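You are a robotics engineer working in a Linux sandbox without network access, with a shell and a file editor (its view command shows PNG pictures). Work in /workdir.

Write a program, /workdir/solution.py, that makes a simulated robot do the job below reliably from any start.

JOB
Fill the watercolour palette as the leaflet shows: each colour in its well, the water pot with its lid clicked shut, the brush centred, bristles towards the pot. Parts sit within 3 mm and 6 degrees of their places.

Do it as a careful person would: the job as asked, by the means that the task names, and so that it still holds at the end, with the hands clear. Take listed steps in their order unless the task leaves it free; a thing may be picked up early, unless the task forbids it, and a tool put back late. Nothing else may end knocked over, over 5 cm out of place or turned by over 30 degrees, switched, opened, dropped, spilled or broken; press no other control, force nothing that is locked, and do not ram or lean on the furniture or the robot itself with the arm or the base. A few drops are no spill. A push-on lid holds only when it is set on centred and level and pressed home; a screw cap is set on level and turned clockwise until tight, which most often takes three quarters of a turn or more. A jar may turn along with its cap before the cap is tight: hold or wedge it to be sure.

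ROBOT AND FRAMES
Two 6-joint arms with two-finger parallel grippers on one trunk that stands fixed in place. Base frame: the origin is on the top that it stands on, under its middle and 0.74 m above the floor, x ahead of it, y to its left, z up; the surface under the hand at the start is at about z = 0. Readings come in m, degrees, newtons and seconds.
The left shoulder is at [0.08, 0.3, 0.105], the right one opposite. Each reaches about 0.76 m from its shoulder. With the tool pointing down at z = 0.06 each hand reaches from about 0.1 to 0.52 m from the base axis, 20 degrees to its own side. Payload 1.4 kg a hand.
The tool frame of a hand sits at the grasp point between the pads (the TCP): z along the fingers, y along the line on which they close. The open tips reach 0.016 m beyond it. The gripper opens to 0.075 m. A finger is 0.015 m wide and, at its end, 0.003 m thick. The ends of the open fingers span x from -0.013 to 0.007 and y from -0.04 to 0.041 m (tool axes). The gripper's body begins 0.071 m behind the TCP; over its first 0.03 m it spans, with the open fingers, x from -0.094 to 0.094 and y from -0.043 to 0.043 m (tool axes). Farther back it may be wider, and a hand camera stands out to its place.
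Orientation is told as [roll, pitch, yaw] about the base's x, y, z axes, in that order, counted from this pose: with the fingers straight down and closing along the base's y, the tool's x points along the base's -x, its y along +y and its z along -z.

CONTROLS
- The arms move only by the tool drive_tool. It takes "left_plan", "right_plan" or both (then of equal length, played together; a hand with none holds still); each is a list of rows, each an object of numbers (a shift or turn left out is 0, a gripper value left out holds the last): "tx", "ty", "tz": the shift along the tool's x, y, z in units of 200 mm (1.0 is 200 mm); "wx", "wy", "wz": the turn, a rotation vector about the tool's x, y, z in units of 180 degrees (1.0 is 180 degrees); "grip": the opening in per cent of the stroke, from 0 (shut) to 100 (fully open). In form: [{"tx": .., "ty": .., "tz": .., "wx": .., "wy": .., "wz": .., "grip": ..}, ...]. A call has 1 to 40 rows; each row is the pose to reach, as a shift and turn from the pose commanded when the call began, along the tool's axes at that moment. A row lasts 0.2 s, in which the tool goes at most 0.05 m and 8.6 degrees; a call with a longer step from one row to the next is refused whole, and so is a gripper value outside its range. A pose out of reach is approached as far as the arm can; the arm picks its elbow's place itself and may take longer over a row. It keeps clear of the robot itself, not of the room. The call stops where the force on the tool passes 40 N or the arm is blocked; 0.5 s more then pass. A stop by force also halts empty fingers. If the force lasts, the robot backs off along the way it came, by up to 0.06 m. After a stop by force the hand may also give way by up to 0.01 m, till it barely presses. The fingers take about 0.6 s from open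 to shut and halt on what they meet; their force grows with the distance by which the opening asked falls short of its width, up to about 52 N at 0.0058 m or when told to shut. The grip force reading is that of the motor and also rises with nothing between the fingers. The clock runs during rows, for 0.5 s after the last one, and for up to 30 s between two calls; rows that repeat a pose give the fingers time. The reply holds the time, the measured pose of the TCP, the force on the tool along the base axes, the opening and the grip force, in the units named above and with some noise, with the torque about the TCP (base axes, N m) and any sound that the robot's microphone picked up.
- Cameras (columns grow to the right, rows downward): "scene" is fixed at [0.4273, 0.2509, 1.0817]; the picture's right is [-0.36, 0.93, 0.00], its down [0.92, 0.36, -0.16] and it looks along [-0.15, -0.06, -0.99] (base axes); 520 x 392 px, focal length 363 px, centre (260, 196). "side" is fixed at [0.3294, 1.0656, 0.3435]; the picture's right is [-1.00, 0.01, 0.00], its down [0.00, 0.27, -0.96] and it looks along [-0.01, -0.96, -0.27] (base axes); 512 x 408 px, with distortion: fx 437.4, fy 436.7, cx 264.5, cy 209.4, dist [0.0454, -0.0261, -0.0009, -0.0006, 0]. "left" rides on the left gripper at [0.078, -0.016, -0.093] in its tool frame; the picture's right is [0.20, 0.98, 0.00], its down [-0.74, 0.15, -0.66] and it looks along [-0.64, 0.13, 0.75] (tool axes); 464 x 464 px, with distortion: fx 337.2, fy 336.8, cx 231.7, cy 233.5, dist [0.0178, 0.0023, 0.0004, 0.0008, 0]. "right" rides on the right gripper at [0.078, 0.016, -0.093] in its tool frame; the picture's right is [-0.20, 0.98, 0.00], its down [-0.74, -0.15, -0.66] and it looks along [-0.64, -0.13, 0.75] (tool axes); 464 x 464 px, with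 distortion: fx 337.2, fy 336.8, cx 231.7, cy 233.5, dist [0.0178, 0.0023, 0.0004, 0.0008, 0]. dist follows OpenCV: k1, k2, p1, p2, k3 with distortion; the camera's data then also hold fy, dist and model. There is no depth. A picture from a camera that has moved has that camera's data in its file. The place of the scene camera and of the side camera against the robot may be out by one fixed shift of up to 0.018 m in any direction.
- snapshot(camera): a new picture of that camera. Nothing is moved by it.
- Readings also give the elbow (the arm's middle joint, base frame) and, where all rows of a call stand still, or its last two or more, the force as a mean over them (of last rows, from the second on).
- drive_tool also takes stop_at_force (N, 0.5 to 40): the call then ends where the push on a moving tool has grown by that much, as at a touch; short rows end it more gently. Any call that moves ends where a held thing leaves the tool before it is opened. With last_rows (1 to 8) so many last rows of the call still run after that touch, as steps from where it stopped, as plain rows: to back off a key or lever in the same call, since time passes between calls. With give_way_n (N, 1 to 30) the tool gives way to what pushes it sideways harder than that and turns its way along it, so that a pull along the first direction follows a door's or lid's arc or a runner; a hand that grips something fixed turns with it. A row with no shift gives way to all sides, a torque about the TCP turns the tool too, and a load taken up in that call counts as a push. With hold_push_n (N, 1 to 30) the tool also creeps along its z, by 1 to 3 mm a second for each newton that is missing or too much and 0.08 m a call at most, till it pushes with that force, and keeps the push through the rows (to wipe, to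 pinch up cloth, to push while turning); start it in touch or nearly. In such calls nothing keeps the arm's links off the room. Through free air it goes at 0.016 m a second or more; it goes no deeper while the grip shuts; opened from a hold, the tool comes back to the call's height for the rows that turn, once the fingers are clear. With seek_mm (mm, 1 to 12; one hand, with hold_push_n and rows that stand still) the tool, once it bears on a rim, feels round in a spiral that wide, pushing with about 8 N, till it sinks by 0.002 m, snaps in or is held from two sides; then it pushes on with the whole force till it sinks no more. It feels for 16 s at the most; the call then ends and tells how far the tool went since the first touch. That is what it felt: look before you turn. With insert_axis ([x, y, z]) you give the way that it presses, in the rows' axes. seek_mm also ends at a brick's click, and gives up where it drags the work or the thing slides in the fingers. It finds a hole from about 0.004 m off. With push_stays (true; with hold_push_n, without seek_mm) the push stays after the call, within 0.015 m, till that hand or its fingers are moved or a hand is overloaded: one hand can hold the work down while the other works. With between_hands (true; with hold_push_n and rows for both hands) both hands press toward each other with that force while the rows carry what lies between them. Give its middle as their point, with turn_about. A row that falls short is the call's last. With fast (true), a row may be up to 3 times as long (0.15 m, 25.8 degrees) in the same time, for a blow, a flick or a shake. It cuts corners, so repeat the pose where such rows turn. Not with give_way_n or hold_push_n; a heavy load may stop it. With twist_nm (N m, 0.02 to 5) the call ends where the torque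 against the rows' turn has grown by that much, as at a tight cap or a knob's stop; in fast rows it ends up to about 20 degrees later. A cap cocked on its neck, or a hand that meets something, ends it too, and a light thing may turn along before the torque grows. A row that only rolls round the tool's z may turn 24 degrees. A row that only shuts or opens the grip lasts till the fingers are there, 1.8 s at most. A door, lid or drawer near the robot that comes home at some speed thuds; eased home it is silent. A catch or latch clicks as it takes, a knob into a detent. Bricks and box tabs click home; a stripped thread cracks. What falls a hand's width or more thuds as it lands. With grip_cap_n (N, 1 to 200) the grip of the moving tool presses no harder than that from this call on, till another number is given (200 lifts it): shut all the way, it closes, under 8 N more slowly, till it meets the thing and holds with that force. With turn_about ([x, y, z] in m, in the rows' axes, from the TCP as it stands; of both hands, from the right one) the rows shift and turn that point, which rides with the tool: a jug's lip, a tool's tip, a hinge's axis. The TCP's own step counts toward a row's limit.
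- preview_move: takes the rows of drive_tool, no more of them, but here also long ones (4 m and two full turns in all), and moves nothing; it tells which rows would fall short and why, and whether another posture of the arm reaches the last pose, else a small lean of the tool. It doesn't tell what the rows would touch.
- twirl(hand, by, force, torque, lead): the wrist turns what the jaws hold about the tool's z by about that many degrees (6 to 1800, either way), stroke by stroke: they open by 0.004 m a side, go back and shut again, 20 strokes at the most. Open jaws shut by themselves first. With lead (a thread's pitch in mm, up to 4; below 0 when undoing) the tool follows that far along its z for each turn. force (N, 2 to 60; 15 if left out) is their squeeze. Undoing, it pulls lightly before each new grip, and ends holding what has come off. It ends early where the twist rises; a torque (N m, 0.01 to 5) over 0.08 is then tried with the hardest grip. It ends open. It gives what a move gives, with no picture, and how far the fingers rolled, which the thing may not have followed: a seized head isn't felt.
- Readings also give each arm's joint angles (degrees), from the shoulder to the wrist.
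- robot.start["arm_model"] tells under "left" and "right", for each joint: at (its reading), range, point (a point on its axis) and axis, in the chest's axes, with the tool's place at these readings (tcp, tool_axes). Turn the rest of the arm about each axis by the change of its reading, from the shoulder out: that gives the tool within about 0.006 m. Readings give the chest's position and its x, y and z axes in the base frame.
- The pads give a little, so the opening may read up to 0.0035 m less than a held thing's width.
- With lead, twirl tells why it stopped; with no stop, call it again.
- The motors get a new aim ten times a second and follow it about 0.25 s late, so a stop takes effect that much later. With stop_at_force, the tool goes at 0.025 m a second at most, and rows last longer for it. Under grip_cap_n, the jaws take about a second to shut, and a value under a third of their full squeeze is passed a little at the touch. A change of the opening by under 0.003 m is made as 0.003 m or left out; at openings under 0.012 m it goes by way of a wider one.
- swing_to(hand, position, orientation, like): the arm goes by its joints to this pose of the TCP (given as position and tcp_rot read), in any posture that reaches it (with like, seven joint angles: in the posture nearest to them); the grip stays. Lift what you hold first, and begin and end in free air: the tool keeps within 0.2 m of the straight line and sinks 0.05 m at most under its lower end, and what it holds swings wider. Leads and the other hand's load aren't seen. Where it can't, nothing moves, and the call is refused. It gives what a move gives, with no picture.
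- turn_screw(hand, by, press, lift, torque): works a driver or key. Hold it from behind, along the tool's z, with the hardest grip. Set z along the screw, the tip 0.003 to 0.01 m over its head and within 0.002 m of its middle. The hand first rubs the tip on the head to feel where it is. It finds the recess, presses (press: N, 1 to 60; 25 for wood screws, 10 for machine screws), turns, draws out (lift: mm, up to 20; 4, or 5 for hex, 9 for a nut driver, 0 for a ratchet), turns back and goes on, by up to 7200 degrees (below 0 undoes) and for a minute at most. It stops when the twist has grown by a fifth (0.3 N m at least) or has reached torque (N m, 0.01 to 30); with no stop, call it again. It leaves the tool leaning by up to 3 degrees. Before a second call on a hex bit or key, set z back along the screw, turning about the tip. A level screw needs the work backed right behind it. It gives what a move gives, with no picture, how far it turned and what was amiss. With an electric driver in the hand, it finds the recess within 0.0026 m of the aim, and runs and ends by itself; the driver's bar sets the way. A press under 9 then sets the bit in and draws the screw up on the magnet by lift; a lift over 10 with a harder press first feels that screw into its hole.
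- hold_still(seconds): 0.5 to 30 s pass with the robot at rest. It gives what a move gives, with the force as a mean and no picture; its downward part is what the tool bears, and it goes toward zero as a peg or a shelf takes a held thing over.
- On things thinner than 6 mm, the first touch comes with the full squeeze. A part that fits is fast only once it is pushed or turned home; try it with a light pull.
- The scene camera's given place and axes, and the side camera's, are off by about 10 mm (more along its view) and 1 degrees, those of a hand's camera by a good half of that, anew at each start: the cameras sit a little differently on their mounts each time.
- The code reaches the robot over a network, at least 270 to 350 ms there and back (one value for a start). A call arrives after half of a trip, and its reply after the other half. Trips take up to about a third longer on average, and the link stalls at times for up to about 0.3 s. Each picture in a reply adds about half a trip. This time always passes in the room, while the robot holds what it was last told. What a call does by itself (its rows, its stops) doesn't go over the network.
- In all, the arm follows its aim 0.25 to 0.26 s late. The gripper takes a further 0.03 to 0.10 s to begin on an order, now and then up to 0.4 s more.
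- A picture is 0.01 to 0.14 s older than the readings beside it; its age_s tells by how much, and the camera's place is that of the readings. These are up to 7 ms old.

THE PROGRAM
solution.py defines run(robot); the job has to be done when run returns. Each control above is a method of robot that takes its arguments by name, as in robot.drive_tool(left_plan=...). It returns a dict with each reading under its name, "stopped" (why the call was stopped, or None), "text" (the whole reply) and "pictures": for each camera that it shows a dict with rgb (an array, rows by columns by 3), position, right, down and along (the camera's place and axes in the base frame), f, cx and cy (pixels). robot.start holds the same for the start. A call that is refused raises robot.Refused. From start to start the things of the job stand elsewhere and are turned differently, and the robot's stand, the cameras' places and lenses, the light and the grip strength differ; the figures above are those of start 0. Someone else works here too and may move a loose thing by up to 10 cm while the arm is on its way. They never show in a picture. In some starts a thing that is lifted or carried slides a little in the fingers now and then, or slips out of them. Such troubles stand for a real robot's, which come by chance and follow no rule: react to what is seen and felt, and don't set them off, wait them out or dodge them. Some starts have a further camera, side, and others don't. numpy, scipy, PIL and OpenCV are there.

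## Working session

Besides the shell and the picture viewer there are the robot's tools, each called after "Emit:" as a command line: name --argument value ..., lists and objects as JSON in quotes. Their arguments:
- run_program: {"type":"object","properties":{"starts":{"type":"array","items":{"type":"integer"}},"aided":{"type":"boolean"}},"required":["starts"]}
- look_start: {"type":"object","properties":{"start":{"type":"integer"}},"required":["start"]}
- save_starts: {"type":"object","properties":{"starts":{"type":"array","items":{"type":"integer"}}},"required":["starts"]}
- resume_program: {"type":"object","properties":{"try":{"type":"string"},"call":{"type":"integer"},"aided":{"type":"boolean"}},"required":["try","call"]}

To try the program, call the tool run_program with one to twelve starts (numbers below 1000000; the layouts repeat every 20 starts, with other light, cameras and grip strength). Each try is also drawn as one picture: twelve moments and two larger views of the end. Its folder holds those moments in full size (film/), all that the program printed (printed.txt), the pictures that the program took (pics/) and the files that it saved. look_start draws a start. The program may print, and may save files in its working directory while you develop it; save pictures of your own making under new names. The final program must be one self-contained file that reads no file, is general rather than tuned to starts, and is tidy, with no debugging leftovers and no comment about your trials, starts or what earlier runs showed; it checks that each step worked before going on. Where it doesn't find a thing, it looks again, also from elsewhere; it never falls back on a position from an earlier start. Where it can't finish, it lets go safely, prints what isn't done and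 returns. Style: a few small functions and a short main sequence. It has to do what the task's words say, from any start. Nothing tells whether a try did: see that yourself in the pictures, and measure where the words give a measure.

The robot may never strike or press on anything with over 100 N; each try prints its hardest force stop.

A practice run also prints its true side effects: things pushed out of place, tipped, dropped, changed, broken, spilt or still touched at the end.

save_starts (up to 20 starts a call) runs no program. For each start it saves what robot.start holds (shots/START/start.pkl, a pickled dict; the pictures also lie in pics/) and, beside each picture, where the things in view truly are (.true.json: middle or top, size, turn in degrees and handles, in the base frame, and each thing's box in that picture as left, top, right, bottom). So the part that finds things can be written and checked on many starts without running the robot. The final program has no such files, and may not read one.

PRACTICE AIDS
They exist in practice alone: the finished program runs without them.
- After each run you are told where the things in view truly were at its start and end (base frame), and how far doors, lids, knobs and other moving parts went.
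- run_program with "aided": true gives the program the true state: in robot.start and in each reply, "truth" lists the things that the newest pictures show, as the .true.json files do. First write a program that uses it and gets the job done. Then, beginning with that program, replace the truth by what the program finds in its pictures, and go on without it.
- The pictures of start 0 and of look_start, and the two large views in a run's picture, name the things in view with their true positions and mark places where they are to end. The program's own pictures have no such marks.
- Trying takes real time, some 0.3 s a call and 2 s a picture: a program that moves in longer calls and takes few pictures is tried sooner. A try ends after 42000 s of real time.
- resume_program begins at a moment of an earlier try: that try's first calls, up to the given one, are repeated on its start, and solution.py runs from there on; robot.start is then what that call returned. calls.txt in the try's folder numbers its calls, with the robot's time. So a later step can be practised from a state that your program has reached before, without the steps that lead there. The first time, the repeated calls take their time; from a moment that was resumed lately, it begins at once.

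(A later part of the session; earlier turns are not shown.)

```bash
cd /workdir && cat src/c_vision.py src/d_arm.py
```

```text
# ---------------------------------------------------------------- fitting outlines to pictures

TONES = dict(grey=lambda rgb: rgb.mean(-1), white=lambda rgb: rgb.min(-1),
             red=lambda rgb: rgb[..., 0] - rgb[..., 1], teal=lambda rgb: rgb[..., 1] - rgb[..., 0])


class Picture:
    """A picture, the pose of its camera and the solids that block its view."""

    def __init__(self, data):
        self.rgb = cv2.GaussianBlur(data['rgb'].astype(np.float32), (0, 0), 0.7)
        self.focal = np.array([data['f'], data.get('fy', data['f'])])
        self.centre = np.array([data['cx'], data['cy']])
        self.distortion = data.get('dist', np.zeros(5))
        axes = Rotation.from_matrix(np.array([data['right'], data['down'], data['along']]).T)
        self.pose = pose(axes.as_matrix(), data['position'])
        self.hand, self.blockers = [], []

    @property
    def eye(self):
        return self.pose[:3, 3]

    def pixels(self, points):
        local = (points - self.eye) @ self.pose[:3, :3]
        x, y = np.moveaxis(local[..., :2] / np.maximum(local[..., 2:], 0.01), -1, 0)
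        k1, k2, p1, p2, k3 = self.distortion
        r = np.minimum(x * x + y * y, 2)
        gain = 1 + r * (k1 + r * (k2 + r * k3))
        return self.centre + self.focal * np.stack([x * gain + 2 * p1 * x * y + p2 * (r + 2 * x * x),
                                                    y * gain + 2 * p2 * x * y + p1 * (r + 2 * y * y)], -1)

    def sample(self, pixels):
        flat = pixels.reshape(len(pixels), -1, 2).astype(np.float32)
        values = cv2.remap(self.rgb, flat, None, cv2.INTER_CUBIC, borderMode=cv2.BORDER_REPLICATE)
        return values.reshape(pixels.shape[:-1] + (3,))

    def shows(self, points):
        pixels = self.pixels(points)
        seen = ((pixels > 3) & (pixels < np.array(self.rgb.shape[1::-1]) - 4)).all(1)
        for solid in self.hand + self.blockers:
            seen &= ~solid.hides(points, self.eye, MM)
        return seen

    def trace(self, outline, T):
        """An outline's rows at a pose, their pixels, and the normals to the edges there."""
        rows = outline(apply(inv(T), self.eye))
        at, ahead, aside = self.pixels(apply(T, rows[:, :3] + 1e-4 * np.array([0 * rows[:, :3], rows[:, 3:6], rows[:, 6:9]])))
        normals = unit(ahead - at)[:, ::-1] * [1, -1]
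        return rows, at, normals * np.where(np.sum(normals * (aside - at), 1) < 0, -1, 1)[:, None]

    def edges_near(self, at, normals, lighter, tone, reach):
        """How far along each normal the best edge lies, and its contrast."""
        steps = np.arange(-reach - 1, reach + 1.1, 0.5)
        spread = np.linspace(-1.5, 1.5, 4)[:, None, None] * normals[:, ::-1] * [1, -1]
        lines = at[:, None, None] + steps[:, None, None] * normals[:, None, None] + spread.swapaxes(0, 1)[:, None]
        profile = self.sample(lines).mean(2)
        toned = TONES[tone](profile)
        slope = np.where(lighter[:, None] > 0, toned[:, 2:] - toned[:, :-2],
                         norm(profile[:, 2:] - profile[:, :-2], axis=2) / 1.7)
        before, here, after, steps = slope[:, :-2], slope[:, 1:-1], slope[:, 2:], steps[2:-2]
        peaks = np.where((here >= before) & (here >= after), np.maximum(here, 0), 0)
        best = np.arange(len(at)), np.argmax(np.sqrt(peaks) * np.exp(-(steps / reach) ** 2), 1)
        fine = 0.25 * (before - after)[best] / np.minimum((before - 2 * here + after)[best], -1e-6)
        return steps[best[1]] + np.clip(fine, -0.5, 0.5), peaks[best]

    def fit(self, outline, tone, prior, spread, axes=AXES, reaches=(6, 4, 3, 2, 2)):
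        """The pose near the prior that lays the outline on the picture's edges, and how well it does.

        The spread tells how far the prior may be out along and about the axes, in mm and degrees.
        """
        scaled = np.kron(np.eye(2), prior[:3, :3].T @ axes) / (np.array(spread) * np.repeat([MM, DEG], 3))
        T, stiffness = prior, scaled @ scaled.T
        for reach in reaches:
            rows, at, normals = self.trace(outline, T)
            seen = self.shows(apply(T, rows[:, :3]))
            if seen.sum() < 12:
                return T, 0.0
            rows, at, normals = rows[seen], at[seen], normals[seen]
            offsets, contrast = self.edges_near(at, normals, rows[:, 9], tone, reach)
            trust = contrast / (contrast + 3) * (contrast > 1.5)
            moves = np.array([np.tile(a, (len(rows), 1)) for a in (X, Y, Z)] + [np.cross(a, rows[:, :3]) for a in (X, Y, Z)])
            slopes = np.sum((self.pixels(apply(T, rows[:, :3] + 1e-5 * moves)) - at) * normals, 2).T / 1e-5
            step, off_prior = np.zeros(6), between(prior, T)
            for _ in range(4):
                weighted = slopes.T * trust / (1 + ((slopes @ step - offsets) / (0.25 * reach)) ** 2) / 0.6 ** 2
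                step = np.linalg.solve(weighted @ slopes + stiffness, weighted @ offsets - stiffness @ off_prior)
            T = T @ nudge(step)
        return T, np.mean(trust * np.exp(-((slopes @ step - offsets) / 0.8) ** 2))

    def slide(self, outline, tone, guesses, radius, cell):
        """Slide each guessed pose over the picture by up to a radius; gives (score, pose), best first."""
        small = cv2.resize(cv2.GaussianBlur(self.rgb, (0, 0), 0.55 * cell), None, fx=1 / cell, fy=1 / cell)
        ways = ring(16)[:, :2].astype(np.float32)
        slope = np.stack(np.gradient(TONES[tone](small))[::-1], -1)
        rising = np.maximum(slope @ ways.T / (norm(slope, axis=-1, keepdims=True) + 2), 0) ** 4
        slope = np.stack(np.gradient(small, axis=(1, 0)), -1)
        either = (norm(slope @ ways.T, axis=2) / (norm(slope, axis=(2, 3))[..., None] + 4)) ** 4
        span = int(radius * self.focal[0] / norm(guesses[0][:3, 3] - self.eye) / cell) + 1
        maps = np.pad(np.moveaxis(np.dstack([either, rising]), -1, 0), ((0, 0), (span, span), (span, span)))
        windows = sliding_window_view(maps, (2 * span + 1,) * 2, (1, 2))
        found = []
        for T in guesses:
            rows, at, normals = self.trace(outline, T)
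            seen = self.shows(apply(T, rows[:, :3]))
            if seen.sum() < 12:
                continue
            column, line = ((at[seen] + 0.5) / cell).astype(int).T
            way = np.round(heading(normals[seen].T) * 8 / np.pi).astype(int) % 16 + 16 * rows[seen, 9].astype(int)
            scores = windows[way, line, column].sum(0) / (seen.sum() + 8)
            dv, du = np.array(np.unravel_index(scores.argmax(), scores.shape)) - span
            depth = (T[:3, 3] - self.eye) @ self.pose[:3, 2]
            found.append((scores.max(), shift(self.pose[:3, :2] @ ([du, dv] / self.focal) * cell * depth) @ T))
        return sorted(found, key=lambda item: -item[0])


# ---------------------------------------------------------------- the arm

JOINTS = [0, 1, 3, 4, 5, 6]
FRICTION = np.array([0.2, 0.35, 0.35, 0.35, 0.3, 0.25]) * DEG
SHAKE = np.array([0.3, 0.55, -0.7, 0.6, 0.3, 0.35]) * DEG
STIFFNESS = np.array([110, 110, 110, 30, 30, 30])
STROKE, ELBOW_BEND = 75 * MM, 32 * DEG
CAMERA = np.array([78, -16, -93]) * MM


class Chain:
    """The kinematics of an arm: three parallel joints between a base joint and a two-joint wrist."""

    def __init__(self, model, chest):
        self.rest, self.limits = np.radians(model['at'])[JOINTS], np.radians(model['range'])[JOINTS]
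        self.points, self.axes = np.array(model['point'])[JOINTS] + chest, unit(np.array(model['axis'])[JOINTS])
        self.tool = pose(Rotation.from_matrix(np.transpose(model['tool_axes'])).as_matrix(), np.add(model['tcp'], chest))
        self.wrist = self.points[5] + self.axes[5] * ((self.points[4] - self.points[5]) @ self.axes[5])

    def motions(self, q):
        """How each link has moved from the model's posture."""
        steps = [about(p, axis * a) for p, axis, a in zip(self.points, self.axes, q - self.rest)]
        return list(itertools.accumulate(steps, np.matmul))

    def forward(self, q):
        return self.motions(q)[-1] @ self.tool

    def inverse(self, T):
        """The joint angles for a pose, whatever their limits; None beyond the arm's length."""
        (base, shoulder, elbow, hand, _, _), (up, side, _, _, swivel, roll) = self.points, self.axes
        motion = T @ inv(self.tool)
        first = angle(self.wrist - base, apply(motion, self.wrist) - base, up)
        motion = about(base, -first * up) @ motion
        pointing = motion[:3, :3] @ roll
        pitch = angle(np.cross(side, roll), np.cross(side, pointing), side)
        fifth = angle(roll, turn(-pitch * side) @ pointing, swivel)
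        sixth = angle(swivel, turn(-fifth * swivel) @ turn(-pitch * side) @ motion[:3, :3] @ swivel, roll)
        goal = apply(motion, self.wrist) + turn(pitch * side) @ (hand - self.wrist) - shoulder
        upper, fore = elbow - shoulder, hand - elbow
        cosine = (goal @ goal - upper @ upper - fore @ fore) / (2 * norm(upper) * norm(fore))
        if abs(cosine) > 1:
            return None
        third = np.arccos(cosine) - angle(upper, fore, side)
        second = angle(upper + turn(third * side) @ fore, goal, side)
        middle = self.limits.mean(1)
        q = self.rest + [first, second, third, pitch - second - third, fifth, sixth]
        return (q - middle + np.pi) % (2 * np.pi) - np.pi + middle

    def load(self, q):
        """Roughly the torque of the arm's weight about each joint."""
        links = self.motions(q)
        masses = ((1, 1.3, self.points[1:3].mean(0)), (2, 1.0, self.points[2:4].mean(0)), (3, 0.5, self.points[4]),
                  (4, 0.4, self.points[4]), (5, 0.8, apply(self.tool, np.array([-44, 0, -110]) * MM)))
        moments = np.array([[*(mass * apply(links[link], place)), mass] for link, mass, place in masses])
        beyond = np.cumsum(np.vstack([np.zeros(4), moments])[::-1], 0)[::-1]
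        arms = [b[:3] - b[3] * apply(link, p) for b, link, p in zip(beyond, links, self.points)]
        return np.sum(np.cross(arms, -9.8 * Z) * [link[:3, :3] @ a for link, a in zip(links, self.axes)], 1)


class Arm:
    """The left arm. Poses are true ones: the joints' offsets and sag are allowed for."""

    def __init__(self, robot):
        self.robot, self.reply = robot, robot.start
        self.chain = Chain(robot.start['arm_model']['left'], robot.start['chest position'])
        self.told_mount = inv(self.chain.tool) @ Picture(robot.start['pictures']['left']).pose
        self.mount = pose(self.told_mount[:3, :3], CAMERA)
        self.offsets, self.sag = np.zeros(6), np.array([0, 0.0005, 0.0015, 0.012, 0.003, 0])
        self.angles, self.aim, self.droop = self.chain.rest, None, np.zeros(6)

    @property
    def opening(self):
        return self.reply['left_opening']

    @property
    def tool(self):
        return self.true_pose(self.angles)

    def true_pose(self, q):
        return self.chain.forward(q + self.offsets + self.sag * self.chain.load(q))

    def reaches(self, T, margin=3 * DEG):
        q = self.chain.inverse(T)
        low, high = self.chain.limits.T
        return q is not None and q[2] > ELBOW_BEND and all((low + margin < q - self.offsets) & (q - self.offsets < high - margin))

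    def joints(self, T):
        q = self.chain.inverse(T)
        if q is None:
            raise Trouble('a pose is out of reach')
        return q - self.offsets - self.sag * self.chain.load(q)

    def note(self, reply):
        self.reply = reply
        R = Rotation.from_euler('xyz', reply['left_tcp_rot'], degrees=True).as_matrix()
        self.read = pose(R @ DOWN, reply['left_position'])
        q = self.chain.inverse(self.read)
        self.angles = np.radians(reply['left_joint angles'])[JOINTS] if q is None else q

    def swing(self, T):
        """Go to a pose by the joints, which also tells anew what pose the robot was last commanded."""
        aim = self.chain.forward(self.joints(T))
        rot = Rotation.from_matrix(aim[:3, :3] @ DOWN).as_euler('xyz', degrees=True)
        self.note(self.robot.swing_to(hand='left', position=aim[:3, 3].tolist(), orientation=rot.tolist()))
        self.aim = aim

    def play(self, postures, opening=None, **options):
        """Run through joint postures, one to a row; tells whether it got to the end."""
        for first in range(0, len(postures), 40):
            aims = [self.chain.forward(q) for q in postures[first:first + 40]]
            rows = [dict(zip(('tx', 'ty', 'tz', 'wx', 'wy', 'wz'), (between(self.aim, T) / np.repeat([0.2, np.pi], 3)).tolist()))
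                    for T in aims]
            if opening is not None:
                rows[0]['grip'] = float(np.clip(100 * opening / STROKE, 0, 100))
            self.note(self.robot.drive_tool(left_plan=rows, **options))
            self.aim = self.read if self.reply['stopped'] else aims[-1]
            if self.reply['stopped']:
                return False
        return True

    def spaced(self, postures, step):
        """Postures from the commanded one through the given ones, at most a row's step apart."""
        out = [self.chain.inverse(self.aim)]
        for q in postures:
            start = out[-1]
            path = [self.chain.forward(start + f * (q - start)) for f in np.linspace(0, 1, 5)]
            gaps = np.array([between(A, B) for A, B in zip(path, path[1:])])
            count = int(4 * max(norm(gaps[:, :3], axis=1).max() / step, norm(gaps[:, 3:], axis=1).max() / (7 * DEG))) + 1
            out += [start + (q - start) * (i + 1) / count for i in range(count)]
        return out[1:]

    def glide(self, poses, step=4 * MM, **options):
        """Move through nearby poses in straight lines, leading each joint by its friction."""
        here, path = self.tool, []
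        for T in poses:
            gap = between(here, T)
            count = int(max(norm(gap[:3]) / step, norm(gap[3:]) / (6 * step))) + 1
            path += [self.joints(here @ nudge(gap * (i + 1) / count)) for i in range(count)]
            here = T
        postures, behind = [], self.angles
        for q in path:
            lead = np.clip(2 * (q - behind), -FRICTION, FRICTION)
            postures.append(q + lead + self.droop)
            behind = np.clip(behind, q - FRICTION / 2, q + FRICTION / 2)
        return self.play(self.spaced(postures, 0.04), **options)

    def settle(self, T):
        """Go to a nearby pose and shake the joints free of their friction there."""
        q = self.joints(T)
        way = self.spaced([q + self.droop], 6 * MM)
        shakes = [way[-1] + SHAKE * size * (-1) ** i for i, size in enumerate(np.linspace(1.6, 0.6, 6)) for _ in range(2)]
        self.play(way + shakes + way[-1:])
        self.droop = np.clip(self.droop + 0.3 * (q - self.angles), -FRICTION, FRICTION)

    def lean_on(self, T, point, force):
        """Aim the joints beyond a pose, just so that their springs push a point down with about that force."""
        q = self.joints(T)
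        levers = [(apply(self.chain.forward(q + 1e-4 * e) - self.chain.forward(q), point))[2] / 1e-4 for e in np.eye(6)]
        self.play(self.spaced([q - force * np.array(levers) / STIFFNESS], 3 * MM) + [q - force * np.array(levers) / STIFFNESS] * 3)

    def grip(self, opening, force=None):
        options = {} if force is None else dict(grip_cap_n=force)
        self.play([self.chain.inverse(self.aim)] * 2, opening, **options)

    def look(self):
        picture = Picture(self.robot.snapshot(camera='left')['pictures']['left'])
        q = self.chain.inverse(picture.pose @ inv(self.told_mount))
        self.angles = self.angles if q is None else q
        tool = self.tool
        picture.pose = tool @ self.mount
        picture.hand = [Solid(apply(tool, hull)) for hull in hand_hulls(self.opening)]
        return picture
```

```bash
cd /workdir && cat src/e_world.py src/f_clear.py
```

```text
# ---------------------------------------------------------------- the things on the table

class Thing:
    """Something with an outline to find in pictures and convex hulls to keep clear of."""
    tone, hulls = 'white', ()

    def __init__(self, name, place=None):
        self.name, self.place, self.pose, self.done = name, place, None, False

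    def solids(self):
        return [] if self.pose is None else [Solid(apply(self.pose, hull)) for hull in self.hulls]

    def fit(self, picture, spread, prior=None, **options):
        return picture.fit(self.outline, self.tone, self.pose if prior is None else prior, spread, **options)

    def search(self, picture, guesses, radius, spread, axes=AXES, cell=2, tries=4):
        """The best fit from guesses that may be out by the radius, and its score."""
        found = picture.slide(self.outline, self.tone, guesses, radius, cell)[:tries]
        fits = [self.fit(picture, spread, T, axes=axes, reaches=(2 * cell + 1, 4, 3, 2, 2)) for _, T in found]
        return max(fits, key=lambda fit: fit[1], default=(guesses[0], 0.0))


class Board(Thing):
    tone, hulls = 'grey', [box((640, 270, 30), -15 * Z)]

    def outline(self, eye):
        return frame((0, 0, 0), 640, 270, (40, 20), -1, 0, 0.02)


class Leaflet(Thing):
    hulls = [np.array([(x, y, z) for x in (-215, 215) for y, z in ((-100, 0), (52, 268), (100, 268), (100, 0))]) * MM]

    def outline(self, eye):
        a, b, c, d = (-210, -96, 2), (210, -96, 2), (210, 57, 265), (-210, 57, 265)
        return np.vstack([edge(a, b, Y, 30), edge(d, c, -Y, 30), edge(a, d, X, 20), edge(b, c, -X, 20)])


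class Palette(Thing):
    hulls = [box((250, 150, 20), -10 * Z)] + [box((8, 17, 17), (x, -56, 8.5)) for x in (-40, 20)]
    rim = frame((0, 0, 0), 250, 150, (30, 18), -1, 0, 0.02)

    def __init__(self, parts):
        super().__init__('palette')
        self.parts = parts

    def outline(self, eye):
        return np.vstack([self.rim] + [part.mark() + np.r_[part.place[:3, 3], np.zeros(7)] for part in self.parts])


class Part(Thing):
    """A thing that belongs at a place in the palette's frame."""
    bite, twins = 7 * MM, [np.eye(4)]

    def mark(self):
        """What shows of its place on the palette."""
        return np.zeros((0, 10))

    def holds(self):
        """Pairs of a closing direction and an upward one, in its own frame."""
        up = AXES[np.abs(self.pose[2, :3]).argmax()]
        return [(side * axis, up * np.sign(self.pose[2, :3] @ up)) for axis in AXES if not axis @ up for side in (-1, 1)]

    def extent(self, axis):
        return np.ptp(self.hulls[0] @ axis)


class Pan(Part):
    hulls, twins = [box(PAN_SIZE)], [np.eye(4), level((0, 0, 0), np.pi)]
    paint, well = frame((0, 0, 6.7), 21.3, 33.3, (6, 9)), frame(-Z, 25.2, 37.2, (4, 5))

    def outline(self, eye):
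        painted = unit(eye)[2] > 0.2 and self.name != 'white pan'
        return np.vstack([tub_outline(eye)] + [self.paint] * int(painted))

    def mark(self):
        return self.paint[1::2] if self.done else self.well

    def ways_in(self):
        """Dip one corner into the well, draw it into the well's corner, and lay the pan level."""
        for sides in grid((-1, 1), (-1, 1), [0]):
            tilt, corner = np.cross(Z, sides * [7.5, 5, 0]) * DEG, (sides - Z) * PAN_SIZE / 2 * MM
            yield [shift((sides * aside + Z * up) * MM) @ about(corner, tilt * share)
                   for aside, up, share in ((-2.6, 11, 1), (-2.6, 2.5, 1), (5, 2.5, 1), (5, 1, 0.2), (1, 0.5, 0))]


class Round(Part):
    twins = [level((0, 0, 0), yaw * DEG) for yaw in range(0, 360, 15)]

    def holds(self):
        if abs(self.pose[2, 2]) < 0.7:
            return [(side * Z, unit(self.pose[2, :3] * [1, 1, 0])) for side in (-1, 1)]
        return [(across, Z * np.sign(self.pose[2, 2])) for across in ring(16)]


class Pot(Round):
    tone, hulls, bite = 'grey', [drum(22, -18, 18)], 15 * MM

    def outline(self, eye):
        return np.vstack(drum_outline(eye, 22.1, 17.9, 1) + [circle(17.9 * Z, 21.1, 36)] * int(eye[2] > 0))

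    def mark(self):
        return super().mark() if self.done else circle(-8 * Z, 22.8, 24)

    def ways_in(self):
        for side in ring(4):
            tilt, edge_point = np.cross(Z, side) * 6 * DEG, (22 * side - 18 * Z) * MM
            yield [shift((side * aside + Z * up) * MM) @ about(edge_point, tilt * share)
                   for aside, up, share in ((-2.5, 15, 1), (-2.5, 6.5, 1), (5, 6.5, 1), (5, 3, 0.2), (1, 0, 0))]


class Lid(Round):
    tone, hulls, bite = 'grey', [drum(25, -6, 6)], 9 * MM

    def outline(self, eye):
        return np.vstack(drum_outline(eye, 25.1, 5.6, 0))

    def ways_in(self):
        for side in ring(4):
            tilt, edge_point = np.cross(Z, side) * 7 * DEG, (23 * side - 6 * Z) * MM
            yield [shift((side * aside + Z * up) * MM) @ about(edge_point, tilt * share)
                   for aside, up, share in ((3, 15, 1), (3, 6, 1), (-5, 6, 1), (-5, 3, 0), (-0.5, 0, 0))]


class Brush(Part):
    tone, hulls, bite = 'red', [box((173, 11, 11))], 10 * MM

    def outline(self, eye):
        handle = ((-86.7, -61.5, (3, 5.45), 6), (-61.5, 38.3, (5.45, 5.45), 18))
        sides = [side for a, b, radii, count in handle for side in limb(a * X, b * X, radii, eye, count)]
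        return np.vstack(sides + [band(-86.7, 3, eye, X, 1), band(38.3, 5.3, eye, -X, 1), band(58.5, 5, eye, X, 0)])

    def holds(self):
        return [(side * Y, Z) for side in (-1, 1)]

    def ways_in(self):
        yield [shift(up * MM * Z) for up in (17, 0)]


def all_parts():
    """The parts in the order of the leaflet's steps, each with its place."""
    pans = [Pan(f'{colour} pan', shift((well + Z) * MM)) for colour, well in zip(COLOURS, WELLS)]
    return pans + [Pot('water pot', shift((POT_WELL + 8 * Z) * MM)), Lid('lid', shift((POT_WELL + 22 * Z) * MM)),
                   Brush('brush', shift(np.array([1.4, -56, 10.5]) * MM))]


# ---------------------------------------------------------------- keeping clear of them

def wire(corners, gap):
    """The corners, and points along all lines between them."""
    points = np.vstack([np.linspace(a, b, int(norm(a - b) / gap) + 2) for a, b in itertools.combinations(corners, 2)])
    return np.vstack([corners, points[np.unique((points / (0.6 * gap)).round(), axis=0, return_index=True)[1]]])


ARM_BASE = np.array([0.06, 0.3, 0])
FIXTURES = [Solid(box((4000, 4000, 100), -50 * Z)), Solid(drum(58, 0, 110)), Solid(drum(32, 0, 800)),
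            Solid(drum(52, 0, 170) + ARM_BASE)]
BALL = unit(grid(*[(-1, 0, 1)] * 3))
FINGER_POINTS = np.vstack([wire(np.array(piece) * MM, gap * MM) for piece, gap in zip(FINGER_PIECES, (6, 16))])
BODY_POINTS = np.vstack([wire(box((108, 110, 26), (-42, 0, -78)), 30 * MM), drum(34, -190, -130) - 44 * MM * X,
                         np.linspace([-0.01, 0, -0.11], CAMERA, 8)])


def clearance(arm, T, opening, solids, load=np.zeros((0, 3))):
    """The least gap between the hand, with the points that it carries, and the solids."""
    finger = FINGER_POINTS + Y * opening / 2
    camera = arm.mount[:3, 3] + 19 * MM * BALL + 5 * MM * unit(CAMERA)
    wrist = apply(T @ inv(arm.chain.tool), arm.chain.wrist)
    motor = wrist + 0.055 * unit(np.cross(np.cross(Z, wrist - ARM_BASE), -T[:3, 2])) + 0.045 * BALL
    points = np.vstack([apply(T, np.vstack([finger, finger * [1, -1, 1], BODY_POINTS, camera, load])), motor])
    return min(solid.distance(points).min() for solid in solids if norm(solid.centre - T[:3, 3]) < solid.radius + 0.3)


def outward(p):
    return unit((p - ARM_BASE) * [1, 1, 0])


def stance(p, lean, roll):
    """The tool's axes over a place: leaned away from the arm's base, then rolled."""
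    return turn(heading(outward(p)) * Z) @ turn(-lean * DEG * Y) @ DOWN @ turn(roll * DEG * Z)


def exits(arm, T):
    """Postures above a pose, drawn in or leaned only as far as need be."""
    out, found = outward(T[:3, 3]), []
    for height in (0.02, 0.045, 0.08, 0.13):
        options = sorted(grid((0, 15, 30, 50, 80, -20), (0, 7, 15, 30)), key=lambda c: abs(c[0]) + 2 * c[1])
        poses = (shift(height * Z - back * MM * out) @ about(T[:3, 3], lean * DEG * np.cross(out, Z)) @ T for back, lean in options)
        found += [arm.joints(above) for above in itertools.islice(filter(arm.reaches, poses), 1)]
    return found


def route(arm, goal, opening, solids, load):
    """The shortest of some chains of postures that lead to a pose clear of the solids."""
    start, first, last = arm.tool, arm.angles, arm.joints(goal)
    ends = [(T[:3, 3], clearance(arm, T, opening, solids, load) - 2 * MM) for T in (start, goal)]

    @functools.cache
    def free(a, b):
        for q in np.linspace(a, b, int(np.abs(np.subtract(b, a)).max() / (3 * DEG)) + 3)[1:]:
            T = arm.true_pose(q)
            need = min([20 * MM] + [gap + 0.25 * max(norm(T[:3, 3] - p) - 0.01, 0) for p, gap in ends])
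            if clearance(arm, T, opening, solids, load) < need:
                return False
        return True

    hubs = [[np.r_[first[0] * a + last[0] * (1 - a), np.radians([0, 100, 65, 90]), first[5] * b + last[5] * (1 - b)]]
            for a, b in grid((0, 0.5, 1), (0, 0.5, 1))]
    hubs += [[np.r_[0, hubs[0][0][1:5], q[5]] for q in (first, last)]]
    ups, downs = ([[]] + [[q] for q in exits(arm, T)] for T in (start, goal))
    paths = [[first] + up + hub + down + [last] for up in ups for hub in [[]] + hubs for down in downs]
    for path in sorted(paths, key=lambda path: norm(np.diff(path, axis=0) * [1, 1, 1, 0.5, 0.5, 0.2], axis=1).sum()):
        if all(free(tuple(a), tuple(b)) for a, b in zip(path, path[1:])):
            return path[1:]
    raise Trouble('there is no clear way for the arm')


def viewpoints(arm, target, solids, distance, roll=0, lean=0):
    """Poses from which the hand's camera looks steeply at a place, past the fingertips; the best come first."""
    options = []
    for leaning, rolling, farther, raise_by in grid(range(-10, 50, 10), range(-100, 101, 25), (0, 0.03, 0.07), (14, 0)):
        R = stance(target, leaning, rolling)
        ray = R @ arm.mount[:3, :3] @ turn(raise_by * DEG * X) @ Z
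        T = pose(R, target - (distance + farther) * ray - R @ arm.mount[:3, 3])
        cost = 60 * (1 + ray[2]) + 150 * farther + abs(rolling - roll) / 6 + abs(leaning - lean) / 6 - raise_by / 5
        options.append((cost, T))
    for _, T in sorted(options, key=lambda option: option[0]):
        if arm.reaches(T) and clearance(arm, T, STROKE, solids) > 25 * MM:
            yield T
```

```bash
cd /workdir && cat src/g_calibrate.py src/h_bench.py src/i_survey.py src/j_handle.py
```

```text
# ---------------------------------------------------------------- calibration

def find_mount(arm, picture):
    """Where the hand's camera sits against the fingers, from their outline in its picture."""
    fingers = Thing('fingers')
    fingers.tone, fingers.outline = 'grey', lambda eye: finger_outline(arm.opening)
    picture.pose, picture.hand = pose(arm.told_mount[:3, :3], CAMERA), []
    guesses = [shift(depth * MM * picture.pose[:3, 2] + across * MM * picture.pose[:3, 0])
               for depth in range(-21, 22, 3) for across in (-8, 0, 8)]
    T, score = fingers.search(picture, guesses, 0.02, (8, 8, 8, 0.4, 0.4, 0.4))
    return inv(T) @ picture.pose, score


def fit_arm(arm, views, palette):
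    """Joint offsets and camera mount that make all views agree on a level palette; gives its pose."""
    mount = arm.mount

    def misfit(x):
        arm.offsets, arm.mount = x[:6], mount @ nudge(x[6:12])
        lying = level(np.r_[palette[:2, 3], PALETTE_TOP] + x[12:15], heading(palette[:, 0]) + x[15])
        return lying, np.array([between(arm.true_pose(q), lying @ inv(seen) @ inv(arm.mount)) for q, seen in views])

    spread = np.r_[np.array([0.2, 1.5, 1.5, 2, 2, 3]) * DEG, [0.5 * MM] * 3, [0.3 * DEG] * 3, 0.1, 0.1, 1.5 * MM, 1]
    noise = np.repeat([0.7 * MM, 0.2 * DEG], 3)
    best = least_squares(lambda x: np.r_[(misfit(x)[1] / noise).ravel(), x / spread], np.zeros(16), x_scale=spread, loss='soft_l1')
    lying, errors = misfit(best.x)
    return lying, np.median(norm(errors[:, :3], axis=1))


# ---------------------------------------------------------------- the arm among the things

class Bench:
    """The arm, where the things are believed to be, and what the hand holds."""

    def __init__(self, robot):
        self.robot, self.arm, self.parts = robot, Arm(robot), all_parts()
        self.palette, self.board, self.leaflet = Palette(self.parts), Board('board'), Leaflet('leaflet')
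        self.clutter, self.held, self.grasp = [], None, None

    def solids(self, *apart):
        things = [self.palette, self.board, self.leaflet] + self.parts
        return FIXTURES + self.clutter + [solid for thing in things if thing not in apart for solid in thing.solids()]

    def set_palette(self, T):
        self.palette.pose = T
        for part in self.parts:
            if part.done:
                part.pose = T @ part.place

    def travel(self, goal, opening=None):
        """Go to a pose in free air, round everything that is known."""
        load = apply(self.grasp, wire(self.held.hulls[0], 12 * MM)) if self.held else np.zeros((0, 3))
        floor = Solid(box((4000, 4000, 50)))
        path = route(self.arm, goal, max(self.arm.opening, opening or 0), self.solids(self.held) + [floor], load)
        self.arm.play(self.arm.spaced(path, 0.03) + path[-1:], opening)
        if self.arm.reply['stopped'] or norm(between(self.arm.aim, self.arm.read)[:3]) > 9 * MM:
            self.arm.swing(self.arm.tool)
            raise Trouble('the arm did not get where it was sent')

    def view(self, target, distance, roll=0, lean=0, opening=STROKE):
        """Take a picture of a place from above."""
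        for T in itertools.islice(viewpoints(self.arm, target, self.solids(), distance, roll, lean), 0, 25, 5):
            try:
                self.travel(T, opening)
                return self.arm.look()
            except Trouble:
                continue
        raise Trouble('there is no place to look from')

    def spot(self, thing, picture, spread, radius, guesses=None, axes=AXES):
        """A thing's pose in a picture, sought near where it was and then farther round; and the score."""
        if self.held and thing is not self.held:
            self.held.pose = self.arm.tool @ self.grasp
        picture.blockers = self.solids(thing, self.board)[len(FIXTURES):]
        near = thing.fit(picture, spread, axes=axes)
        if near[1] > 0.7 and guesses is None:
            return near
        return max(near, thing.search(picture, guesses or [thing.pose], radius, spread, axes), key=lambda fit: fit[1])

    def check_palette(self, picture):
        T, score = self.spot(self.palette, picture, (4, 4, 2, 0.5, 0.5, 1), 0.015)
        if score < 0.5:
            raise Trouble('the palette is not where it was')
        self.set_palette(T)

    def check_held(self, picture):
        """Find how the part sits between the fingers."""
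        tool, part = self.arm.tool, self.held
        part.pose = tool @ self.grasp
        if abs(self.arm.opening - part.extent(self.grasp[1, :3]) + MM) > 4 * MM:
            raise Trouble(f'the {part.name} is not in the fingers')
        part.pose, score = self.spot(part, picture, (2, 0.4, 2, 1, 6, 1), 0.012, axes=tool[:3, :3])
        if score < 0.35:
            raise Trouble(f'the {part.name} has slipped in the fingers')
        self.grasp = inv(tool) @ part.pose


# ---------------------------------------------------------------- finding the things

PLAN = np.dstack(np.meshgrid(np.arange(0, 0.9, 0.002), np.arange(-0.35, 0.7, 0.002), [0.02], indexing='ij'))


def headings(p, step, turns=360):
    return [level(p, yaw * DEG) for yaw in range(0, turns, step)]


def levelled(T, height):
    return level(np.r_[T[:2, 3], height], heading(T[:, 0]))


def find_large(thing, scene, middle, height, spread, turns=360):
    """The pose of the palette, the board or the leaflet in the scene picture."""
    T, score = thing.search(scene, headings(np.r_[middle[:2], height], 3, turns), 0.22, spread, cell=2, tries=12)
    if score < 0.3:
        raise Trouble(f'the {thing.name} is not in sight')
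    return T


def blobs(picture):
    """Small things that stand out from their surroundings as seen from above, the plainest first."""
    plan = np.clip(picture.sample(picture.pixels(PLAN)), 0, 255).astype(np.uint8)
    contrast = cv2.GaussianBlur(norm(plan - cv2.medianBlur(plan, 45).astype(np.float32), axis=2), (0, 0), 4)
    peaks = (contrast == cv2.dilate(contrast, np.ones((13, 13)))) & (contrast > 12)
    points = PLAN[peaks][np.argsort(-contrast[peaks])]
    return points[picture.shows(points) & (norm(points - ARM_BASE, axis=1) < 0.72)]


def heaps(picture):
    """Solids for the large, strongly coloured things that lie about, such as a rag."""
    plan = picture.sample(picture.pixels(PLAN))
    coloured = (np.minimum(plan[..., 0], plan[..., 1]) - plan[..., 2] > 60).astype(np.uint8)
    count, labels = cv2.connectedComponents(cv2.morphologyEx(coloured, cv2.MORPH_OPEN, np.ones((15, 15))))
    patches = [PLAN[labels == label] * [1, 1, 0] for label in range(1, count)]
    return [np.vstack([points, 0.6 * points + 0.4 * points.mean(0) + 0.05 * Z]) for points in patches if len(points) > 1500]


# ---------------------------------------------------------------- taking and placing parts

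TIP = np.array([0.5, 0, 16]) * MM


def grasps(part):
    """Ways to hold a part: a cost, and the part's pose in the tool's frame."""
    for (across, up), (lean, skew) in itertools.product(part.holds(), grid(range(-40, 41, 10), (0, -12, 12))):
        R = np.c_[np.cross(up, across), across, -up] @ turn(lean * DEG * Y) @ turn(skew * DEG * X)
        height = part.extent(up) / 2 - part.bite + 6 * MM * abs(np.sin(lean * DEG))
        yield abs(lean) / 5 + abs(skew) / 1.5, inv(pose(R, height * up) @ shift(-TIP))


def backed(T, distance):
    """A pose of the tool drawn back between upward and its own axis."""
    return shift(distance * unit(Z - T[:3, 2])) @ T


def strain(bench, poses, opening, solids):
    """A cost for poses of the tool that are near the joints' limits or near the solids; inf if they fail."""
    if not all(bench.arm.reaches(T) for T in poses):
        return np.inf
    gap = min(clearance(bench.arm, T, opening, solids) for T in poses)
    roll = max(abs(bench.arm.joints(T)[5]) for T in poses)
    return np.inf if gap < -2 * MM else max(5 - gap / MM, 0) ** 2 / 2 + (roll / (80 * DEG)) ** 2


def best_way_in(bench, part, grasp):
    """The cost of the easiest way into the part's place with a grasp, and the poses along it in the palette's frame."""
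    solids, width = bench.solids(part), part.extent(grasp[1, :3])
    best = np.inf, None
    for twin, way in itertools.product(part.twins, part.ways_in()):
        path = [part.place @ step @ twin for step in way]
        first, last = (bench.palette.pose @ T @ inv(grasp) for T in (path[0], path[-1]))
        cost = 10 * (1 + first[2, 2]) + strain(bench, [backed(first, 0.035), first, last], width + 7 * MM, solids)
        best = min(best, (cost, path), key=lambda option: option[0])
    return best


def ways_to_take(bench, part):
    """The grasps that can be reached, cheapest first, each with the opening to come with."""
    solids, options = bench.solids(part), []
    for cost, grasp in grasps(part):
        T = part.pose @ inv(grasp)
        for spare in (14, 9):
            opening = part.extent(grasp[1, :3]) + spare * MM
            total = cost + (14 - spare) / 2 + strain(bench, [backed(T, 0.03), backed(T, 0.01), T], opening, solids)
            if total < np.inf:
                options.append((total, grasp, opening))
    return sorted(options, key=lambda option: option[0])


def take(bench, part, grasp, opening):
    """Close in on a part by sight, grip it and lift it."""
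    arm = bench.arm
    bench.travel(backed(part.pose @ inv(grasp), 0.03), opening)
    for distance in (0.008, 0, 0, None):
        part.pose, score = bench.spot(part, arm.look(), (3, 3, 2, 4, 4, 4), 0.012)
        if score < 0.4:
            raise Trouble(f'the {part.name} is not where it was')
        goal = part.pose @ inv(grasp)
        if distance is None or norm(goal[:3, 3] - arm.tool[:3, 3]) < 1.5 * MM:
            break
        arm.settle(backed(goal, distance))
    arm.grip(0, GRIP_FORCE)
    seen = inv(arm.tool) @ part.pose
    squared = turn(np.cross(seen[:3, :3] @ grasp[1, :3], Y)) @ seen[:3, :3]
    bench.held, bench.grasp = part, pose(squared, seen[:3, 3] * [1, 0, 1])
    arm.glide([backed(arm.tool, 0.02)], 8 * MM)
    bench.check_held(arm.look())


def let_go(bench):
    arm = bench.arm
    arm.grip(arm.opening + 8 * MM)
    bench.held.pose, bench.held = arm.tool @ bench.grasp, None
    arm.glide([backed(arm.tool, 0.012), backed(arm.tool, 0.03)], 6 * MM)


def insert(bench, part):
    """Carry the held part over its place, line it up by sight and lead it in."""
    arm = bench.arm
    _, path = best_way_in(bench, part, bench.grasp)
    if path is None:
        raise Trouble(f'the {part.name} cannot be put in as it is held')

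    def tool_at(T):
        return bench.palette.pose @ T @ inv(bench.grasp)

    bench.travel(backed(tool_at(path[0]), 0.03))
    for _ in range(3):
        picture = arm.look()
        bench.check_held(picture)
        bench.check_palette(picture)
        if norm(between(path[0], inv(bench.palette.pose) @ part.pose)[:3]) < 1.3 * MM:
            break
        arm.settle(tool_at(path[0]))
    arm.glide([tool_at(T) for T in path[1:]], 1.5 * MM)
    let_go(bench)


GRIP_FORCE = 15
```

```bash
cd /workdir && cat dev.py xs.py x5.py x6.py v.py lib.py t10.py
```

```text
# ================= development only
import pickle, time
LOG=[]; TRUTH={}
def mmdeg(v): return (v*np.repeat([1000,57.296],3)).round(1)
np.set_printoptions(precision=1,suppress=True,linewidth=170)
_look=Arm.look
def look(arm):
    p=_look(arm)
    p.entry=dict(tag=sys._getframe(1).f_code.co_name,q=arm.angles,jpg=cv2.imencode('.png',p.raw)[1],pose=p.pose,focal=p.focal,centre=p.centre,distortion=p.distortion,opening=arm.opening,tool=arm.tool,fits=[],t=arm.reply['t'],truth=dict(TRUTH))
    LOG.append(p.entry); return p
Arm.look=look
import sys
_init=Picture.__init__
def init(self,data): _init(self,data); self.raw=data['rgb']
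Picture.__init__=init
_spot=Bench.spot
def spot(bench,thing,picture,*a,**k):
    before=thing.pose; T,sc=_spot(bench,thing,picture,*a,**k)
    if hasattr(picture,'entry'):
        rows,at,n=picture.trace(thing.outline,T); picture.entry['fits'].append(dict(name=thing.name,T=T,score=sc,px=at[picture.shows(apply(T,rows[:,:3]))],before=before))
    if VERBOSE: print(f'   #{len(LOG)-1} {sys._getframe(1).f_code.co_name} {thing.name} {sc:.2f}',mmdeg(between(before,T)) if before is not None else '', 'in palette' if thing.place is not None and norm(between(bench.palette.pose@thing.place,T)[:3])<0.03 else '',(between(bench.palette.pose@thing.place,T)[:3]*1000) if thing.place is not None and norm(between(bench.palette.pose@thing.place,T)[:3])<0.03 else '')
    return T,sc
Bench.spot=spot
VERBOSE=True
class Spy:
    def __init__(s,robot): s._r=robot; s.start=robot.start; s.Refused=robot.Refused; s.note(robot.start)
    def note(s,r):
        for t in r.get('truth') or []: TRUTH[t['name']]=t
    def __getattr__(s,name):
        f=getattr(s._r,name)
        def g(**k):
            r=f(**k); s.note(r)
            if r.get('stopped'): print('   STOPPED',name,r['stopped'])
            snd=[l for l in r['text'].split('\n') if 'sound' in l.lower() or 'heard' in l.lower()]
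            if snd: print('   SOUND',snd)
            return r
        return g
def true_name(n): return {'water pot':'steel water pot','lid':'teal pot lid','brush':'wash brush'}.get(n,n.replace(' pan',' watercolour pan'))
def true_error(part):
    p,t=TRUTH['beech palette'],TRUTH[true_name(part.name)]
    P=level(np.r_[p['centre'][:2],0.029],p['yaw']*DEG)@part.place
    return (apply(inv(P),np.array(t['centre']))*1000).round(1),t['tilt'],(t['yaw']-p['yaw']+90)%180-90
MOVES=[]
_play=Arm.play
def play(arm,postures,*a,**k):
    q0=arm.angles; a0=arm.chain.inverse(arm.aim); ok=_play(arm,postures,*a,**k)
    MOVES.append(dict(tag=sys._getframe(1).f_code.co_name,q0=q0,a0=a0,postures=np.array(postures),q1=arm.angles,f=arm.reply['left_ft_force'],look=len(LOG))); return ok
Arm.play=play
def dump(): pickle.dump(dict(looks=LOG,moves=MOVES),open('log.pkl','wb'))
def setup(robot):
    robot=Spy(robot); b=Bench(robot); arm=b.arm; tr=TRUTH
    tp=lambda n,z=None: level(np.r_[tr[n]['centre'][:2],tr[n]['centre'][2] if z is None else z]+[-0.007,0.003,0],tr[n]['yaw']*DEG)
    b.palette.pose=tp('beech palette',PALETTE_TOP); b.leaflet.pose=tp('watercolour palette leaflet',0); b.board.pose=level([0.354,0.18,0.009],-135*DEG)
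    for p in b.parts:
        if true_name(p.name) in tr: p.pose=tp(true_name(p.name))
    arm.mount,sc=find_mount(arm,Picture(robot.start['pictures']['left']))
    robot.swing_to(hand='right',position=[0.28,-0.40,0.14],orientation=[0,-5,-25])
    arm.swing(pose(stance(np.array([0.26,0.40,0]),5,0),[0.26,0.40,0.12]))
    pal=b.palette; views=[]
    for x,y,roll,lean,d in [(0,10,0,0,0.2),(-50,10,-75,0,0.17),(-50,20,50,20,0.2),(40,20,100,10,0.17),(40,10,-25,30,0.17),(0,0,-100,10,0.22),(20,-20,25,-10,0.17)]:
        p=b.view(apply(pal.pose,np.array([x,y,0])*MM),d,roll,lean)
        T,sc=pal.search(p,[about(pal.pose[:3,3],a*DEG*Z)@shift(dz*Z)@pal.pose for a in(-4,-2,0,2,4) for dz in(-0.01,0,0.01)],0.035,(20,20,20,4,4,4))
        views.append((arm.angles,inv(p.pose)@T))
    pal.pose,err=fit_arm(arm,views,pal.pose); print('offsets',np.degrees(arm.offsets),'err',err)
    return b
def find(b,part):
    p=b.view(part.pose[:3,3],0.15); T=part.pose
    g=[T]+[about(T[:3,3],22*DEG*a)@shift(dz*Z)@T for a in ring(8) for dz in (0,)]
    part.pose,sc=b.spot(part,p,(10,10,3,10,10,10),0.02,g)
def setup(robot):
    robot=Spy(robot); b=Bench(robot); arm=b.arm; tr=TRUTH
    tp=lambda n,z=None: level(np.r_[tr[n]['centre'][:2],tr[n]['centre'][2] if z is None else z]+[-0.007,0.003,0],tr[n]['yaw']*DEG)
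    b.palette.pose=tp('beech palette',PALETTE_TOP); b.leaflet.pose=tp('watercolour palette leaflet',0); b.board.pose=level([0.354,0.18,0.009],-135*DEG)
    for p in b.parts:
        if true_name(p.name) in tr: p.pose=tp(true_name(p.name))
    arm.mount,sc=find_mount(arm,Picture(robot.start['pictures']['left']))
    robot.swing_to(hand='right',position=[0.28,-0.40,0.14],orientation=[0,-5,-25])
    arm.swing(pose(stance(np.array([0.26,0.40,0]),5,0),[0.26,0.40,0.12]))
    pal=b.palette; views=[]
    for x,y,roll,lean,d in [(0,10,0,0,0.2),(-50,10,-75,0,0.17),(-50,20,50,20,0.2),(40,20,100,10,0.17),(40,10,-25,30,0.17),(0,0,-100,10,0.22),(20,-20,25,-10,0.17)]:
        p=b.view(apply(pal.pose,np.array([x,y,0])*MM),d,roll,lean)
        T,sc=pal.search(p,[about(pal.pose[:3,3],a*DEG*Z)@shift(dz*Z)@pal.pose for a in(-4,-2,0,2,4) for dz in(-0.01,0,0.01)],0.035,(20,20,20,4,4,4))
        views.append((arm.angles,inv(p.pose)@T))
    pal.pose,err=fit_arm(arm,views,pal.pose); print('offsets',np.degrees(arm.offsets),'err',err)
    return b
def find(b,part):
    p=b.view(part.pose[:3,3],0.15); T=part.pose
    g=[T]+[about(T[:3,3],22*DEG*a)@shift(dz*Z)@T for a in ring(8) for dz in (0,)]
    part.pose,sc=b.spot(part,p,(10,10,3,10,10,10),0.02,g)
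def run(robot):
    b=setup(robot)
    try:
      for part in b.parts[:10]:
        try:
            print(part.name); find(b,part); t=time.process_time()
            opts=ways_to_take(b,part); best=min([(c+best_way_in(b,part,g)[0],g,o) for c,g,o in opts[:12]],key=lambda o:o[0],default=(np.inf,))
            print('  options',len(opts),'cost',best[0],'cpu',round(time.process_time()-t,1))
            if best[0]==np.inf: continue
            take(b,part,*best[1:]); print('  opening',b.arm.opening,b.arm.reply['left_gripper_force'])
            insert(b,part); p=b.arm.look(); part.pose,sc=b.spot(part,p,(3,3,3,8,8,4),0.01); e=true_error(part); print('  TRUE',e,b.arm.reply['t'])
            part.done=abs(e[0][2])<1.5
        except Trouble as e:
            print('TROUBLE',e)
            if b.held: let_go(b)
    finally: dump()
def do(b,part):
    print(part.name); find(b,part) if not isinstance(part,Brush) else None
    if isinstance(part,Brush):
        p=b.view(part.pose[:3,3],0.2); part.pose,sc=b.spot(part,p,(10,10,1.5,0.1,1,5),0.02,[part.pose])
    t=time.process_time()
    opts=ways_to_take(b,part); best=min([(c+best_way_in(b,part,g)[0],g,o) for c,g,o in opts[:6]],key=lambda o:o[0],default=(np.inf,))
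    print('  options',len(opts),'cost',best[0],'cpu',round(time.process_time()-t,1))
    take(b,part,*best[1:]); print('  opening',b.arm.opening,b.arm.reply['left_gripper_force'])
    insert(b,part); p=b.arm.look(); part.pose,sc=b.spot(part,p,(3,3,3,8,8,4),0.01); e=true_error(part); print('  TRUE',e,b.arm.reply['t'])
    part.done=True
def run(robot):
    b=setup(robot); arm=b.arm; K0=set(arm.reply)
    try:
        pot,lid,brush=b.parts[10:]
        do(b,pot); do(b,lid); print(TRUTH['teal pot lid'],TRUTH['steel water pot'])
        top=apply(lid.pose,6*MM*Z); R=stance(top,8,0); T=pose(R,top)@shift(-TIP)
        b.travel(backed(T,0.03),0); p=arm.look(); lid.pose,sc=b.spot(lid,p,(3,3,3,8,8,4),0.01); top=apply(lid.pose,6*MM*Z); T=pose(R,top)@shift(-TIP)
        arm.glide([backed(T,0.004)])
        for d in (0,4,8,12,16,20,24,28,32):
            arm.lean_on(T,TIP,d); print(d,(inv(T)@arm.tool@shift(TIP))[:3,3]*1000-TIP*1000,arm.reply['left_ft_force'],np.degrees(arm.chain.inverse(arm.aim)-arm.angles),[k for k in arm.reply if k not in K0],[l for l in arm.reply['text'].split('\n') if not l.startswith(('left','right','chest','t:'))])
            if arm.reply['left_ft_force'][2]>30 or arm.reply['stopped']: break
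        arm.lean_on(T,TIP,0)
        arm.glide([backed(T,0.04)]); arm.grip(STROKE); p=arm.look(); lid.pose,sc=b.spot(lid,p,(3,3,3,8,8,4),0.01); print('  TRUE',true_error(lid),TRUTH['teal pot lid'])
        do(b,brush)
    except Trouble as e: print('TROUBLE',e)
    finally: dump()
import sys,glob,pickle,cv2,numpy as np
from mont import mont
def load(run): return pickle.load(open(glob.glob(f'/workdir/runs/{run}/log.pkl')[0],'rb'))
def show(run,idx,cols=4,scale=0.8,crop=None):
    L=load(run); L=L['looks'] if isinstance(L,dict) else L; ims=[];lab=[]
    for i in idx:
        l=L[i]; im=cv2.imdecode(l['jpg'],1); k=max(scale,1); im=cv2.resize(im,None,fx=k,fy=k,interpolation=cv2.INTER_CUBIC)
        for f,col in zip(l['fits'],[(0,255,0),(0,0,255),(255,0,255),(0,255,255)]*30):
            for u in (f['px']+0.5)*k-0.5: cv2.circle(im,tuple((u*16).round().astype(int)),13,col,-1,cv2.LINE_AA,4)
        if crop: im=im[int(crop[1]*k):int(crop[3]*k),int(crop[0]*k):int(crop[2]*k)]
        ims.append(im); lab.append(f"{i} {l['tag']} "+' '.join(f"{f['name'][:4]} {f['score']:.2f}" for f in l['fits'][:3]))
    mont(ims,cols=cols,labels=lab,scale=min(scale,1))
if __name__=='__main__':
    a=sys.argv; idx=eval('np.r_['+a[2]+']'); show(a[1],idx,int(a[3]) if len(a)>3 else 4,float(a[4]) if len(a)>4 else 0.8,eval(a[5]) if len(a)>5 else None)
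import glob,pickle,sys,time
from truthlib import *
from mont import mont
for f in sorted(glob.glob('/workdir/src/[a-y]_*.py')): exec(compile(open(f).read(),f,'exec'))
np.set_printoptions(precision=2,suppress=True,linewidth=170)
class FakeRobot:
    def __init__(s,n): s.start=start(n)
def overlay(pic,items,crop=None,scale=2):
    im=cv2.resize(np.clip(pic.rgb,0,255).astype(np.uint8),None,fx=scale,fy=scale,interpolation=cv2.INTER_CUBIC)
    for outline,T,col in items:
        rows,at,n=pic.trace(outline,T); seen=pic.shows(apply(T,rows[:,:3]))
        for u in (at[seen]+0.5)*scale-0.5: cv2.circle(im,tuple((u*16).round().astype(int)),14,col,-1,cv2.LINE_AA,4)
    if crop is not None:
        c,h=crop; c=(np.clip(pic.pixels(c),h,np.array(pic.rgb.shape[1::-1])-h)*scale).astype(int); h=int(h*scale); im=im[c[1]-h:c[1]+h,c[0]-h:c[0]+h]
    return im
def pic_of(l):
    p=Picture.__new__(Picture); p.rgb=l['rgb'].astype(np.float32); p.focal=l['focal']; p.centre=l['centre']; p.distortion=np.array(l['distortion']); p.pose=l['pose']
    p.blockers=[]; p.hand=[Solid(apply(l['tool'],h)) for h in hand_hulls(l['opening'])]; return p
def mmdeg(v): return v*np.repeat([1000,57.296],3)
from v import load
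def pic(l):
    d=dict(l); d['rgb']=cv2.GaussianBlur(cv2.imdecode(l['jpg'],1).astype(np.float32),(0,0),0.7); return pic_of(d)
PARTS={p.name:p for p in all_parts()}
from lib import *
ims=[];lab=[]
for s in range(20):
    tr=truth(s); t0=time.time(); sc=Picture(start(s)['pictures']['scene']); pal=Palette(all_parts()); t=tr['beech palette']; PT=level(np.r_[t['centre'][:2],0.029],t['yaw']*DEG)
    T,score=pal.search(sc,headings([0.37,0.17,0.029],3),0.22,(30,30,25,1,1,2),cell=2,tries=12); e=mmdeg(between(PT,T))
    sc.pose=PT@inv(T)@sc.pose
    B,bs=Board('b').search(sc,headings([0.37,0.17,0.009],3,180),0.22,(20,20,3,.3,.3,2),cell=2,tries=12)
    Lf,ls=Leaflet('b').search(sc,headings([0.5,0.0,0.0],3),0.22,(20,20,3,.3,.3,2),cell=2,tries=12); t=tr['watercolour palette leaflet']
    print(s,round(score,2),e.round(0),'board',round(bs,2),B[:3,3].round(3)*1000,round(np.degrees(heading(B[:,0])),1),'leaf',round(ls,2),mmdeg(between(level(np.r_[t['centre'][:2],0],t['yaw']*DEG),Lf)).round(0)[[0,1,5]],round(time.time()-t0,1))
```

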